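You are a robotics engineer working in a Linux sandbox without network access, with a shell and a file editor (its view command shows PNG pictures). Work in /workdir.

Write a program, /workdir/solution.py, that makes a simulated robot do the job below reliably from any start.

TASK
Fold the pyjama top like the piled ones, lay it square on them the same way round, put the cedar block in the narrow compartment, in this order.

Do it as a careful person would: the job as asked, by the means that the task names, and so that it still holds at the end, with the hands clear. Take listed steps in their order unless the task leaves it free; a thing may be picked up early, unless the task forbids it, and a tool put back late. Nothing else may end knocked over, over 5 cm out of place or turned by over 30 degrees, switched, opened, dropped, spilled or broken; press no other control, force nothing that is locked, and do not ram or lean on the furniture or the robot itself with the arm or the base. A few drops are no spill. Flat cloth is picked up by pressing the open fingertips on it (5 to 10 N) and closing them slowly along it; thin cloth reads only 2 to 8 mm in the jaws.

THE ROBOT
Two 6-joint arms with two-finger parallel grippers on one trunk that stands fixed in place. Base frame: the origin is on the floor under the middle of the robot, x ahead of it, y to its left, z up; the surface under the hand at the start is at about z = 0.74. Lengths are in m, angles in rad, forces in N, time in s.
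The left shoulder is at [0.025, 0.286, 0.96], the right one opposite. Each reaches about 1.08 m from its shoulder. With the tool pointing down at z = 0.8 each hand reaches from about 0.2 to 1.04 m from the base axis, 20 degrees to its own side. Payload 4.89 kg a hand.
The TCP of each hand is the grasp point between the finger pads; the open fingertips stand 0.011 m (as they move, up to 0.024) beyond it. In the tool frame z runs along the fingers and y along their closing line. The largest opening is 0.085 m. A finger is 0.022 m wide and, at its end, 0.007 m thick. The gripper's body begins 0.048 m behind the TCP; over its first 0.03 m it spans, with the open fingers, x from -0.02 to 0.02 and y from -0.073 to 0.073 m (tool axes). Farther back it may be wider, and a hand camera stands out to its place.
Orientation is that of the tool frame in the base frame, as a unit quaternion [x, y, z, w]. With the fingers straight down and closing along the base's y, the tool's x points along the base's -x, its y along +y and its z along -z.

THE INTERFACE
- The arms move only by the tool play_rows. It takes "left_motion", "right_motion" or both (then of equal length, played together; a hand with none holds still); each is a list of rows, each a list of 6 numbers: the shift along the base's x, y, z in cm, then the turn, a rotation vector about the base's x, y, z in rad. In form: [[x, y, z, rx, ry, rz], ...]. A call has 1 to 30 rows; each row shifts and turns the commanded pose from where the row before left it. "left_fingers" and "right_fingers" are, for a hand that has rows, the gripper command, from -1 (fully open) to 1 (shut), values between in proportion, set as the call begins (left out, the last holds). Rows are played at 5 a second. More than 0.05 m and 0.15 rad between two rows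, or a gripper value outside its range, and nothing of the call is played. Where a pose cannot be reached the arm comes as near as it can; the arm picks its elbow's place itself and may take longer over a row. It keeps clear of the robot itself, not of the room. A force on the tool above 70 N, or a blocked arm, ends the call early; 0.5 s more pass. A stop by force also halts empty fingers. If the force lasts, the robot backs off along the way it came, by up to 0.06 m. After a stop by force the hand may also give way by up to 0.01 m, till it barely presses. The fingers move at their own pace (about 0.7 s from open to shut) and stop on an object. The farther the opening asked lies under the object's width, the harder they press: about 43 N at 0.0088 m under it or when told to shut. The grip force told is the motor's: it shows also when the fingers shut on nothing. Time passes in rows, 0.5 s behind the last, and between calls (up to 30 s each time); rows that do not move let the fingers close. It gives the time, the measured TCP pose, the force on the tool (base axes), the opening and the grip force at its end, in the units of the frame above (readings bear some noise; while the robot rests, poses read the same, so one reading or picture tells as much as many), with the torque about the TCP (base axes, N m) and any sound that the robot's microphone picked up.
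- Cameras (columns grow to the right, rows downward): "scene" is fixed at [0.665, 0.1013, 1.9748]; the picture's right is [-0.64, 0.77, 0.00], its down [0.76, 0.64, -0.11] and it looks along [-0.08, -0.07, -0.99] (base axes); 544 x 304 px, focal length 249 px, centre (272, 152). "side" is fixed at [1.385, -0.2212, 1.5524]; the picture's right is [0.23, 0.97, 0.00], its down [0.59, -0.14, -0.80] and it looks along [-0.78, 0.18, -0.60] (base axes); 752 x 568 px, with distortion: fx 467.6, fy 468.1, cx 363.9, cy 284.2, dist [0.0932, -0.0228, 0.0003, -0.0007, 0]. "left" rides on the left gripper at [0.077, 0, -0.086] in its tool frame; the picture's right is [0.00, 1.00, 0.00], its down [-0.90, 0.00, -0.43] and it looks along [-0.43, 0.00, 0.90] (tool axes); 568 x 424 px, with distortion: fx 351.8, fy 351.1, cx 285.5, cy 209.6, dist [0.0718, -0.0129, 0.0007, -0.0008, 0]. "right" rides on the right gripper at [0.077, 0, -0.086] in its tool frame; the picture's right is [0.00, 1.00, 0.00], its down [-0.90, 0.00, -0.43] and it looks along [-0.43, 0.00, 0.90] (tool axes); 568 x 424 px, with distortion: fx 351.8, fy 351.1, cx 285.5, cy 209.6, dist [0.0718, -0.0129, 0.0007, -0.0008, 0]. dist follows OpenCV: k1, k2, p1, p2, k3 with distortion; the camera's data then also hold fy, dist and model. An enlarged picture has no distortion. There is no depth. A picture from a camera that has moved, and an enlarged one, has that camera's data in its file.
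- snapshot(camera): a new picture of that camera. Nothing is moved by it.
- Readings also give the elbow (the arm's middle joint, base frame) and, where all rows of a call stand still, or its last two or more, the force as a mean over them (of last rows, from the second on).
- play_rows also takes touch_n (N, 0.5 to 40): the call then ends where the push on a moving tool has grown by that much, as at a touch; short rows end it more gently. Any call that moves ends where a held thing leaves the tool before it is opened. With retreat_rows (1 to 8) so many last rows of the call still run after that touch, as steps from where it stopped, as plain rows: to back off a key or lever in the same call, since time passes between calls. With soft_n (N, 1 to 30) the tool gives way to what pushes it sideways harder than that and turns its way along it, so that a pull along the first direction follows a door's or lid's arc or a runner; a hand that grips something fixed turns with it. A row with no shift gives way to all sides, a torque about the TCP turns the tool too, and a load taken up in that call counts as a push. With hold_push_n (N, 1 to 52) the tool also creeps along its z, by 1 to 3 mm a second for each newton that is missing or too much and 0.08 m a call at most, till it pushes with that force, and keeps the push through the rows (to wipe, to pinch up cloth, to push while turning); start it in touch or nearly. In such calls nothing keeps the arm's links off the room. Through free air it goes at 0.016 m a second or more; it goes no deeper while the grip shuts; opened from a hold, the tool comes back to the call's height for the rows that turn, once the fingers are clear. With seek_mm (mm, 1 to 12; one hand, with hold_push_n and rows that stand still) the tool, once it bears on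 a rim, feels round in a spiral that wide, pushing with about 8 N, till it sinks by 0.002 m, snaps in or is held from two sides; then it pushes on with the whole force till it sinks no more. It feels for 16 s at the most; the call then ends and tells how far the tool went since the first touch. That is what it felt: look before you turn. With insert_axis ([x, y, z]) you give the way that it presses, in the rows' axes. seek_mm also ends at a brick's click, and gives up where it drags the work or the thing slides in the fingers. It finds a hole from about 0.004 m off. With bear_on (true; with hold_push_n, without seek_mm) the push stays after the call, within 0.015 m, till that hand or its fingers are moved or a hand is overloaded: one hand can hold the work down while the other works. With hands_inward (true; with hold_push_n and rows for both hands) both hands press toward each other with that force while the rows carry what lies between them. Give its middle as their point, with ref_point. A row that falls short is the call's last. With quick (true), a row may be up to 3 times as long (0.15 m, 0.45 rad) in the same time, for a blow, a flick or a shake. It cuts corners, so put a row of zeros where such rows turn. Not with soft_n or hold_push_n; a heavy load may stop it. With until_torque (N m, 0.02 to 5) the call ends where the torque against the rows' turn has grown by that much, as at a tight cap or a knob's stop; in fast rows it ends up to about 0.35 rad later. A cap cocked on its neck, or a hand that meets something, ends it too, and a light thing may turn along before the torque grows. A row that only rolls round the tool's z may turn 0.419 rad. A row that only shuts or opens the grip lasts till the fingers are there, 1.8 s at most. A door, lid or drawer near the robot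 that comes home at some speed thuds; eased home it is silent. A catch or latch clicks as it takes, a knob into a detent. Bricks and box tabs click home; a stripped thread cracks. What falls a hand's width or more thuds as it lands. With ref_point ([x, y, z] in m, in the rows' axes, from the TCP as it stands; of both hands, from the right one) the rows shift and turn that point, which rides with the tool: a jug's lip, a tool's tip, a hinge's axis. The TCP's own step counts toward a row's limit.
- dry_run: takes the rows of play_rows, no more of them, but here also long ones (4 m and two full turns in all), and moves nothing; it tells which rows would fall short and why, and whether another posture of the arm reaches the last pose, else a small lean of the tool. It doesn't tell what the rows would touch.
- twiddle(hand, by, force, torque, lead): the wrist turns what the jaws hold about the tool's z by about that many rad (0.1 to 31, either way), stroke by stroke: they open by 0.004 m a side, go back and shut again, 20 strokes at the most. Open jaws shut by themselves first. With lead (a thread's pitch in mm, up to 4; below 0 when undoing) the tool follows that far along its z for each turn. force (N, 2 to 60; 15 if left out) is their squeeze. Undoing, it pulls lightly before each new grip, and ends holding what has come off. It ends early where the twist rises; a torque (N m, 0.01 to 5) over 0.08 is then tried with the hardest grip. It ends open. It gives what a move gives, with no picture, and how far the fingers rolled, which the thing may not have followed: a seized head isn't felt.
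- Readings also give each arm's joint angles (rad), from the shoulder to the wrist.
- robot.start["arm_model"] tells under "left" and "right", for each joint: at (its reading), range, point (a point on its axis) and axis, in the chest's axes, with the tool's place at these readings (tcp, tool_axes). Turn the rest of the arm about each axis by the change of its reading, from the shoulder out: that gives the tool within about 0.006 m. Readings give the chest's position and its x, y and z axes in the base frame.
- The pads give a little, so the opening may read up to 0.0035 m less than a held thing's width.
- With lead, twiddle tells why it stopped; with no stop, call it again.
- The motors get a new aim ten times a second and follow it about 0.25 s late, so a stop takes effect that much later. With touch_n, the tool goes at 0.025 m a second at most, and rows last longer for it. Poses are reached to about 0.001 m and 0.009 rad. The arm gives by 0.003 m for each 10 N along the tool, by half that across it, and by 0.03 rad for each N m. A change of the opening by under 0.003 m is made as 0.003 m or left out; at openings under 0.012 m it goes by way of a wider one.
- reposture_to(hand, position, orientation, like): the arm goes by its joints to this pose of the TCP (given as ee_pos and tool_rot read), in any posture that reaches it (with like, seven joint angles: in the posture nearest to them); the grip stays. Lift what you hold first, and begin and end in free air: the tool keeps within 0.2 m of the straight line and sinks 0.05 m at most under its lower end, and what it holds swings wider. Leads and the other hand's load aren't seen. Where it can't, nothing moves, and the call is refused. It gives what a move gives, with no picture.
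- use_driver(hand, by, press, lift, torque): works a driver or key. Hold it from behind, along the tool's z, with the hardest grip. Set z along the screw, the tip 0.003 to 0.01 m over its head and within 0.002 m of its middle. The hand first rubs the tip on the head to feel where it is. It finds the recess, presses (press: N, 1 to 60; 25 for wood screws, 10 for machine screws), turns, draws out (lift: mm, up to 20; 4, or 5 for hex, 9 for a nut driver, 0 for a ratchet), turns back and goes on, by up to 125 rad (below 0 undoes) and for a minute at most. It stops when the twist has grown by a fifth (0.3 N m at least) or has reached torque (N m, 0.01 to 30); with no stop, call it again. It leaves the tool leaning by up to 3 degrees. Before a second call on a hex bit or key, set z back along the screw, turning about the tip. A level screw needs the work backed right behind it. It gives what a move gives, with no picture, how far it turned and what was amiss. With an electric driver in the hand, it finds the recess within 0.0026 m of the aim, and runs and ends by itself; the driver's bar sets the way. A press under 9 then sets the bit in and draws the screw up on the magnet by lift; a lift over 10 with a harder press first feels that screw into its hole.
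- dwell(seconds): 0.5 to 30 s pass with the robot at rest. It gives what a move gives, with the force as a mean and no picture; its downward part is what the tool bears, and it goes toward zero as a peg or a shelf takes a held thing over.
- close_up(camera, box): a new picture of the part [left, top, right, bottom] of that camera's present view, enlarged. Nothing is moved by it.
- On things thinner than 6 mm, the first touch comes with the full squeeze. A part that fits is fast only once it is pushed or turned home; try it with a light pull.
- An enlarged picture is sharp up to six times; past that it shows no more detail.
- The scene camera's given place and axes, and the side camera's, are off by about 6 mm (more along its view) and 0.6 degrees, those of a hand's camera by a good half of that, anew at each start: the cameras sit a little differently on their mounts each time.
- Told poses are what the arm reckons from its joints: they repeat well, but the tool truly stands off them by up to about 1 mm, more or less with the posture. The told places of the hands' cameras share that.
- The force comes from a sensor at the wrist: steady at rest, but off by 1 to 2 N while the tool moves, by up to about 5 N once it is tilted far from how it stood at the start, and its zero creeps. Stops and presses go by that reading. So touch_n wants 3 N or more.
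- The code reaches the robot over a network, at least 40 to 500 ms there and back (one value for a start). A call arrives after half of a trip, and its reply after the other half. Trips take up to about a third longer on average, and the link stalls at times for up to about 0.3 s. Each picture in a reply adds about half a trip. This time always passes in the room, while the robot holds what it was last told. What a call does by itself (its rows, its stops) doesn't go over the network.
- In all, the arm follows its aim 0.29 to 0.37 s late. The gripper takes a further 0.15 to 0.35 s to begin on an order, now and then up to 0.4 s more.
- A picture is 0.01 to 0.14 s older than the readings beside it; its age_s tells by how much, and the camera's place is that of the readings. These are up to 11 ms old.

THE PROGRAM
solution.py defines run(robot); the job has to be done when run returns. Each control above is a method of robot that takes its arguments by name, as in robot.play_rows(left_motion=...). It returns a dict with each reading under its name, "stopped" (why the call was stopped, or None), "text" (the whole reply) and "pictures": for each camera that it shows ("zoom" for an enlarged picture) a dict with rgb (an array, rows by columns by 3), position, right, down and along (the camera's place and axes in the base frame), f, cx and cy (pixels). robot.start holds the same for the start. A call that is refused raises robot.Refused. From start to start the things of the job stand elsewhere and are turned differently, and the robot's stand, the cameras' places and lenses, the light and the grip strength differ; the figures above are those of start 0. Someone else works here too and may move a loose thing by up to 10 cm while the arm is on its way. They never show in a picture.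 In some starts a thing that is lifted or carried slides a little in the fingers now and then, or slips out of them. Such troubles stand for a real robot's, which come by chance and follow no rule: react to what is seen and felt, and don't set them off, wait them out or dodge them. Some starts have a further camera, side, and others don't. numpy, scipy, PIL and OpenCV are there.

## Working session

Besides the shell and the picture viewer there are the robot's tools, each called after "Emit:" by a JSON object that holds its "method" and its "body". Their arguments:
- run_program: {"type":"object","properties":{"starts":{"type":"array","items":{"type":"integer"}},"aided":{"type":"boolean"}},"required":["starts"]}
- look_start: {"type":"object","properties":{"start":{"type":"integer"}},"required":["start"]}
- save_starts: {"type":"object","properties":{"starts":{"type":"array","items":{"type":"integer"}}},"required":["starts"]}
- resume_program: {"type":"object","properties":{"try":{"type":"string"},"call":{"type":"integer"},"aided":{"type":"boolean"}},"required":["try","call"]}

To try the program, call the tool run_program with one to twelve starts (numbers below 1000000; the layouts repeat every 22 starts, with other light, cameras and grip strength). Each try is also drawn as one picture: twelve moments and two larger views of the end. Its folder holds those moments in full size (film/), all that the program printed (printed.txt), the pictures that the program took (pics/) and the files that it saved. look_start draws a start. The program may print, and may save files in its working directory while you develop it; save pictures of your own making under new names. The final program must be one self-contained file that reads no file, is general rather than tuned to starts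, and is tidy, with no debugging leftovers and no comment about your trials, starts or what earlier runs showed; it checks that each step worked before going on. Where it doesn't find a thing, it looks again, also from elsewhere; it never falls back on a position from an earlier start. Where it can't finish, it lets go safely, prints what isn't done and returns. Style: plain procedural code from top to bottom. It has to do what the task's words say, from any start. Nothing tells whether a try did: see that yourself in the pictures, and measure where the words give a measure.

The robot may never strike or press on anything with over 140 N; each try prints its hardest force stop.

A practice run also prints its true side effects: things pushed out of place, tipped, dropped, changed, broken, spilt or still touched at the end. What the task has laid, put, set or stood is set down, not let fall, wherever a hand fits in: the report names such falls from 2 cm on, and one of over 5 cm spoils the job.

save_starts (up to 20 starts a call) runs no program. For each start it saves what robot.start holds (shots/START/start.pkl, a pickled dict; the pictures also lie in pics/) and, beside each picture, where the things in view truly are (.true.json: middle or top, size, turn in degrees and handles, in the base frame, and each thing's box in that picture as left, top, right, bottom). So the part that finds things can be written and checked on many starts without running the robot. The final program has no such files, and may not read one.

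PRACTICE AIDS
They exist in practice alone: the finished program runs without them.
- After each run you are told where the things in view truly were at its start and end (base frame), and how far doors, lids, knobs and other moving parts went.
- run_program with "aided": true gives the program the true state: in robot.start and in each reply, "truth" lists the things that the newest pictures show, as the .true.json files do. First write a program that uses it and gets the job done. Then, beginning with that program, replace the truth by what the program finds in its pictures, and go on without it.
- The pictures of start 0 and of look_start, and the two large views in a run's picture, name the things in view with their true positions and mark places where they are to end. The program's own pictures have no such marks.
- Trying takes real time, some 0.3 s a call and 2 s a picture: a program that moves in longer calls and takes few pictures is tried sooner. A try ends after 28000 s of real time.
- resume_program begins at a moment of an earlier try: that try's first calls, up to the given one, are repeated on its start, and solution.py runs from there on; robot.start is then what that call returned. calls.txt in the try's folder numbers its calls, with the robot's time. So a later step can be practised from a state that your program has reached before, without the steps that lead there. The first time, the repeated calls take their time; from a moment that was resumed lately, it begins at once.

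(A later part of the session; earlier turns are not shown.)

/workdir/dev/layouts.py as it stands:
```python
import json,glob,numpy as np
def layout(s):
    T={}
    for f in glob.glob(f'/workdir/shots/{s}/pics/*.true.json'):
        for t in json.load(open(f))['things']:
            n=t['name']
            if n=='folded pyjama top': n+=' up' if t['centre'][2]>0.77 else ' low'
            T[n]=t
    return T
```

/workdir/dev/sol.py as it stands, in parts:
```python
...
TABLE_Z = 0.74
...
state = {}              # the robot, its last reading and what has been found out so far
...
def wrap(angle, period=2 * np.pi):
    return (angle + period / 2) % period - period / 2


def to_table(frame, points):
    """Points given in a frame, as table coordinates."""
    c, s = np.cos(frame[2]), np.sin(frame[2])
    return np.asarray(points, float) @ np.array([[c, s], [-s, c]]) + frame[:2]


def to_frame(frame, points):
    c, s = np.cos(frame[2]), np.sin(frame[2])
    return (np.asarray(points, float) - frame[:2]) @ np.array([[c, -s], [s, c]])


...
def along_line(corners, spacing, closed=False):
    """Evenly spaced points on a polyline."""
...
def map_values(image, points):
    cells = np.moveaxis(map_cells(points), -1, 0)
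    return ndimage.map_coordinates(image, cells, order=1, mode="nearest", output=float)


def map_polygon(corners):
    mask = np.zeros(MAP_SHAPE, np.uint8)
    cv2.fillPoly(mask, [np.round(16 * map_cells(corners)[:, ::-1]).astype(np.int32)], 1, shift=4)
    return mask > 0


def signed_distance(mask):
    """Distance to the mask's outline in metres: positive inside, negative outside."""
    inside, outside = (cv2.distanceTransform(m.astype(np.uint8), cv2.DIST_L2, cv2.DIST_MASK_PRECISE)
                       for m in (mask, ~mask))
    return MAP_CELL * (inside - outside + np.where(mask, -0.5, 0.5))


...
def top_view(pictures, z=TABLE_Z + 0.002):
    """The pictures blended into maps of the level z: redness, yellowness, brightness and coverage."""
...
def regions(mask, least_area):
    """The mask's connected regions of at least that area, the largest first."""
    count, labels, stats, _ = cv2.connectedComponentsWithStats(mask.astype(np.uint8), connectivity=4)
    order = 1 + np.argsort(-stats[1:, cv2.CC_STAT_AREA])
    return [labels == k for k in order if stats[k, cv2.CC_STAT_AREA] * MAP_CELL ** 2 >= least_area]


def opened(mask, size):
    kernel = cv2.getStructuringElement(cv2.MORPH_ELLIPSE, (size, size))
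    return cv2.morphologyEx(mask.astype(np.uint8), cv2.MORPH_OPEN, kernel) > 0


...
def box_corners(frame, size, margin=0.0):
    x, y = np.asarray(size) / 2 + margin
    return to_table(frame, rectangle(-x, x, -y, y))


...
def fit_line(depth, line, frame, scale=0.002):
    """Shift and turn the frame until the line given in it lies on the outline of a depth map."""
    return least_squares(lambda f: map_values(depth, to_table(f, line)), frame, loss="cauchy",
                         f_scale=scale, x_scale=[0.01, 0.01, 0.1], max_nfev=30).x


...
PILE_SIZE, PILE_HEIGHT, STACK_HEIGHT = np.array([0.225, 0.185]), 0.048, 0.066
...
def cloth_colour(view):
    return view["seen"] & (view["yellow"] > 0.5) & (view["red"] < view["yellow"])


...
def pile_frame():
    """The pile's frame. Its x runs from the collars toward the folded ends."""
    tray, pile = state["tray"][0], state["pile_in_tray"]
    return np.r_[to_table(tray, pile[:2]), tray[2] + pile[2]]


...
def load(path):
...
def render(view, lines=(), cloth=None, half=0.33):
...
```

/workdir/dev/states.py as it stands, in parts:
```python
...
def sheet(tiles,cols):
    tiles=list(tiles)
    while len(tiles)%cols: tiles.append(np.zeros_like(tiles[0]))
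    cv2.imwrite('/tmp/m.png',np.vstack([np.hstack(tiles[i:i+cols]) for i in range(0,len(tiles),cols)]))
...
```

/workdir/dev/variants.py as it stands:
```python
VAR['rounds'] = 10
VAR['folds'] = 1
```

View /tmp/m.png

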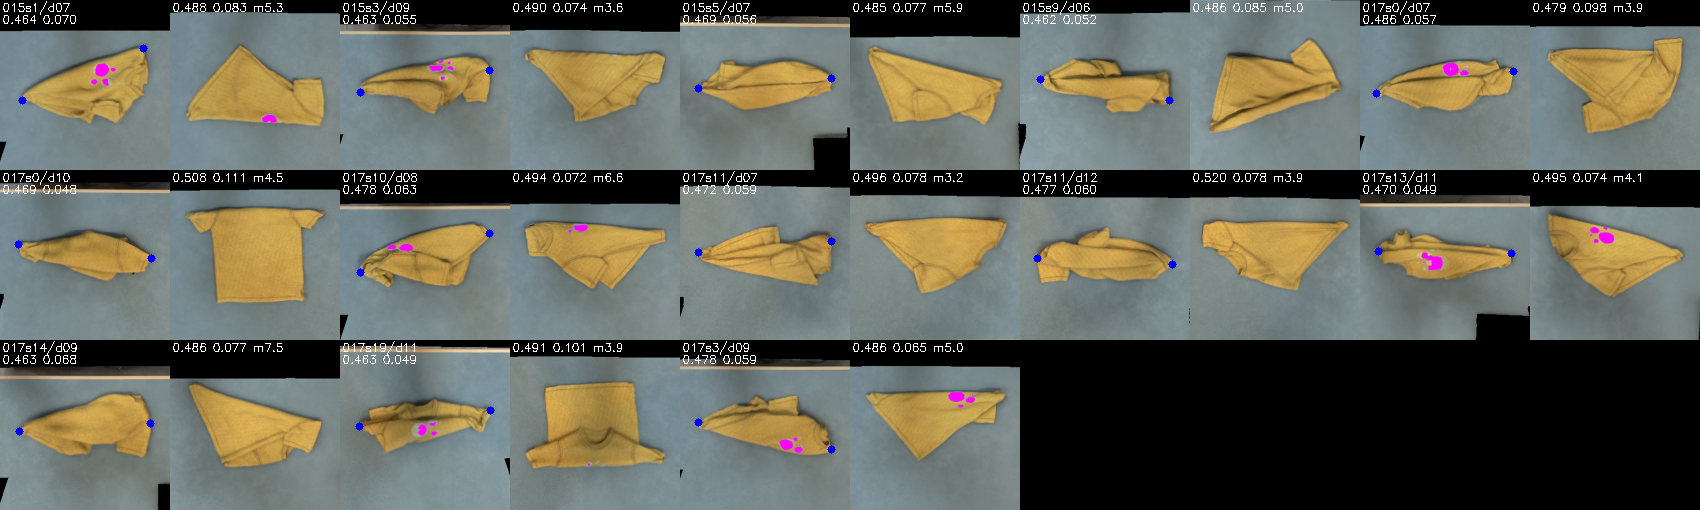

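```bash
cd /workdir; grep fit runs/017_start8/log.txt | head -4;  grep fit runs/017_start16/log.txt | head -4; grep -h "fit " runs/017_start{4,11,19,0}/log.txt | head -12; ls runs/017_start8/*.pkl | head -5; python3 - <<'E'
import sys; sys.path.insert(0,'/workdir/dev')
from states import *
tiles=[]
for s in (8,16,11):
    f=sorted(glob.glob('/workdir/runs/017_start%d/d*_pile.pkl'%s))[0]; p=load(f)[0]
    tiles.append(cv2.resize(p['rgb'][...,::-1],(400,300)))
    v=top_view([p],TABLE_Z+PILE_HEIGHT-0.006); tray=state['tray'][0]
    im=render(v,[],{'print':cloth_colour(v)&(signed_distance(cloth_colour(v))<0.003),'points':to_table(tray,[(0.044,0)])},0.15); tiles.append(im)
cv2.imwrite('/tmp/m.png',np.vstack([np.hstack(tiles[:4]),np.hstack(tiles[4:]+[0*t for t in tiles[4:]])]))
E
```

```text
[  42  25.8] fit [ 0.4459 -0.2929  3.1463] [0.0003 0.0005 0.0013]
[  46  28.2] fit [ 0.3969 -0.2875  3.193 ] [0.0021 0.0062 0.011 ]
[  59  30.5] fit [ 0.446  -0.293   3.1464] [0.0003 0.0004 0.0014]
[  73  33.2] fit [ 0.397  -0.2874  3.1815] [0.0025 0.0069 0.013 ]
[  33  17.9] fit [ 0.5224 -0.3393  3.2103] [0.0008 0.0012 0.0019]
[  35  19.7] fit [ 0.4707 -0.3431  3.2379] [0.005  0.0075 0.0127]
[  36  21.4] fit [ 0.5227 -0.3394  3.2116] [0.0007 0.001  0.0017]
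[  39  23.3] fit [ 0.4714 -0.3451  3.2289] [0.0016 0.0065 0.0147]
[  31  20.4] fit [ 0.5487 -0.3848  3.0556] [0.0007 0.0012 0.0019]
[  33  22.2] fit [ 0.4985 -0.3814  3.0527] [0.0018 0.0043 0.0142]
[2005 383.5] fit [ 0.5486 -0.3843  3.0552] [0.0008 0.0013 0.002 ]
[2007 385.6] fit [ 0.5488 -0.3842  3.0545] [0.0008 0.0013 0.002 ]
[2009 387.5] fit [ 0.4989 -0.381   3.06  ] [0.0015 0.0043 0.0136]
[2223 421.1] fit [ 0.5486 -0.3843  3.0547] [0.0008 0.0013 0.0026]
[  27  19.2] fit [ 0.4318 -0.4783  3.0628] [0.0012 0.0019 0.0027]
[  29  20.9] fit [ 0.381  -0.4748  3.0514] [0.0018 0.0028 0.0142]
[  33  26.6] fit [ 0.6825 -0.3294  3.2187] [0.0004 0.0007 0.001 ]
[  35  29.2] fit [ 0.6348 -0.3306  3.2411] [0.003  0.0068 0.0109]
[  38  31.9] fit [ 0.6827 -0.3288  3.2167] [0.0004 0.0006 0.001 ]
[  43  34.6] fit [ 0.6355 -0.3333  3.2301] [0.002  0.0031 0.0108]
runs/017_start8/d01_round.pkl
runs/017_start8/d02_calib.pkl
runs/017_start8/d03_tray.pkl
runs/017_start8/d04_pile.pkl
runs/017_start8/d05_tray.pkl
```

View /tmp/m.png

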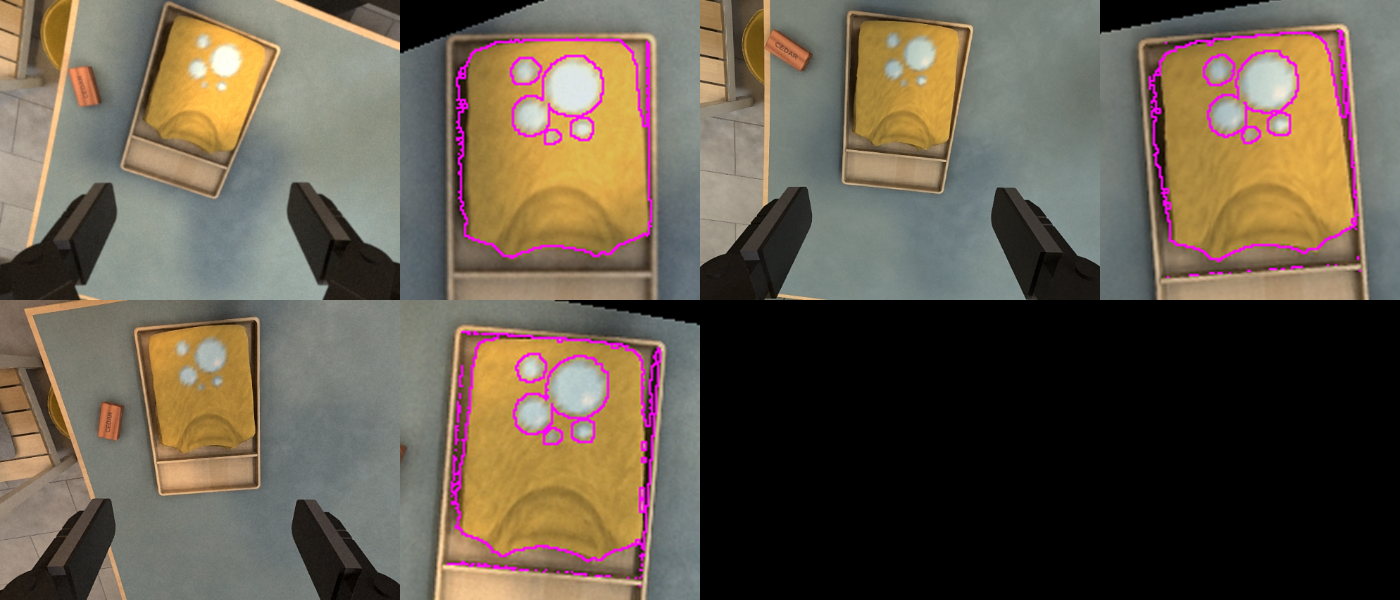

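```bash
cd /workdir; cat > dev/t_pile.py <<'E'
import sys,re; sys.path.insert(0,'/workdir/dev')
from states import *
from layouts import layout
import sol
sol.dbg=lambda *a: None
def cc(view):
    c=view["seen"] & (view["yellow"] > 0.5) & (view["red"] < view["yellow"])
    return c
acc=[]; items=[]
g=np.stack(np.meshgrid(np.arange(-0.14,0.1401,0.001),np.arange(-0.14,0.1401,0.001),indexing='ij'),-1)
for d in sorted(glob.glob('/workdir/runs/01[67]_*')):
    s=int(d.split('start')[1]); T=layout(s)
    if 'folded pyjama top up' not in T: continue
    P=T['folded pyjama top up']; tr=np.r_[P['centre'][:2],wrap(np.radians(P['yaw']-90))]
    f=sorted(glob.glob(d+'/d*_pile.pkl'))[0]; p=load(f)[0]
    v=top_view([p],TABLE_Z+PILE_HEIGHT-0.006); m=cc(v)&map_polygon(box_corners(*state['tray'],0.02))
    m&=v['bright']>float(sys.argv[1])*np.median(v['bright'][m])
    blob=ndimage.binary_fill_holes(regions(opened(m,5),0.01)[0]); depth=cv2.GaussianBlur(signed_distance(blob),(0,0),0.8)
    acc.append(map_values(depth,to_table(tr,g))); items.append((s,tr,depth,state['tray'][0].copy()))
A=np.median(acc,0)
c=max(cv2.findContours((A>0).astype(np.uint8),cv2.RETR_EXTERNAL,cv2.CHAIN_APPROX_NONE)[0],key=len)
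poly=cv2.approxPolyDP(c,1.3,True)[:,0,::-1]*0.001-0.14; print(poly.round(3).tolist())
line=along_line(poly,0.005,True)
for s,tr,depth,tray in items:
    fr=fit_line(depth,line,fit_line(depth,line,np.r_[to_table(tray,(0.044,0)),tray[2]],0.01))
    print(s,(1000*to_frame(tr,fr[:2])).round(1),round(np.degrees(wrap(fr[2]-tr[2])),1),(1000*np.percentile(np.abs(map_values(depth,to_table(fr,line))),[50,70,95])).round(1), 'in tray',to_frame(tray,tr[:2]).round(3),round(wrap(tr[2]-tray[2]),3))
E
python3 dev/t_pile.py 0.65
```

```text
[[-0.087, 0.086], [-0.095, 0.062], [-0.107, 0.046], [-0.1, 0.029], [-0.096, 0.008], [-0.098, -0.024], [-0.104, -0.042], [-0.105, -0.052], [-0.095, -0.064], [-0.092, -0.076], [-0.086, -0.087], [-0.075, -0.092], [-0.017, -0.089], [0.015, -0.09], [0.061, -0.084], [0.083, -0.084], [0.097, -0.08], [0.103, -0.075], [0.108, -0.06], [0.11, 0.016], [0.108, 0.033], [0.109, 0.046], [0.106, 0.067], [0.103, 0.077], [0.098, 0.083], [0.079, 0.086], [0.036, 0.085], [0.03, 0.087], [0.012, 0.086], [0.003, 0.088], [-0.009, 0.087], [-0.028, 0.089], [-0.046, 0.087], [-0.081, 0.088]]
5 [0.2 0.4] -0.0 [0.4 0.7 1.2] in tray [ 0.043 -0.004] 0.02
0 [0.5 0.6] 0.2 [0.6 0.9 2.5] in tray [ 0.043 -0.004] 0.013
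14 [-2.8 -1. ] 0.5 [0.6 1.  1.8] in tray [ 0.044 -0.003] 0.012
16 [ 3.3 -1. ] 0.5 [1.5 1.9 2.6] in tray [ 0.043 -0.002] 0.019
17 [0.1 1.5] -0.9 [1.5 1.9 3.7] in tray [ 0.043 -0.005] 0.034
19 [-1.4  0.6] -0.3 [0.4 0.6 1.3] in tray [ 0.045 -0.004] 0.028
3 [1.7 0.8] 0.0 [0.8 1.1 2.1] in tray [ 0.042 -0.005] 0.018
4 [ 0.1 -1.1] 0.3 [1.1 1.5 2. ] in tray [ 0.045 -0.003] 0.016
6 [-2.9 -1.3] -0.4 [0.6 0.9 1.6] in tray [ 0.045 -0.003] 0.027
8 [0.4 0.1] 0.5 [0.4 0.7 1.5] in tray [ 0.045 -0.004] 0.013
```

```bash
cd /workdir; cat > dev/t_crease.py <<'E'
import sys,re; sys.path.insert(0,'/workdir/dev')
from states import *
tiles=[]
for f in sorted(glob.glob('/workdir/runs/%s/d*_stack.pkl'%sys.argv[1])):
    pics=load(f); pile=pile_frame(); v=top_view(pics[:1],TABLE_Z+STACK_HEIGHT)
    shade=np.log(v['bright']+0.01); 
    plain=v['seen']&(v['yellow']>0.5)&(v['red']<v['yellow'])
    plain=signed_distance(plain)>0.005
    w=plain.astype(np.float32)
    blur=lambda s: cv2.GaussianBlur(shade*w,(0,0),s)/np.maximum(cv2.GaussianBlur(w,(0,0),s),1e-3)
    groove=(blur(2.5)-blur(0.8))*w
    zone=plain&map_polygon(to_table(pile,[(-0.085,0.062),(-0.06,0.058),(-0.03,0.03),(-0.03,-0.03),(-0.06,-0.058),(-0.085,-0.062),(-0.08,-0.075),(0.1,-0.07),(0.1,0.07),(-0.08,0.075)]))
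    print(f.split('runs/')[1],np.percentile(groove[zone],[90,98,99.5]).round(3),[(int((groove[zone]>t).sum())) for t in (0.03,0.05,0.08)])
    g=np.stack(np.meshgrid(np.linspace(-0.14,0.14,200),np.linspace(-0.14,0.14,200),indexing='ij'),-1)
    im=np.clip(map_values(groove,to_table(pile,g))*2500,0,255).astype(np.uint8); z=map_values(zone.astype(float),to_table(pile,g))>0.5
    tiles.append(np.dstack([np.maximum(im,60*z).astype(np.uint8),im,im]))
sheet(tiles,min(8,len(tiles)))
E
python3 dev/t_crease.py '017*'
```

```text
017_start10/d30_stack.pkl [0.018 0.034 0.045] [112, 14, 6]
017_start14/d32_stack.pkl [0.019 0.041 0.167] [135, 64, 43]
017_start17/d30_stack.pkl [0.017 0.029 0.052] [73, 22, 5]
017_start4/d36_stack.pkl [0.02  0.034 0.043] [121, 9, 1]
```

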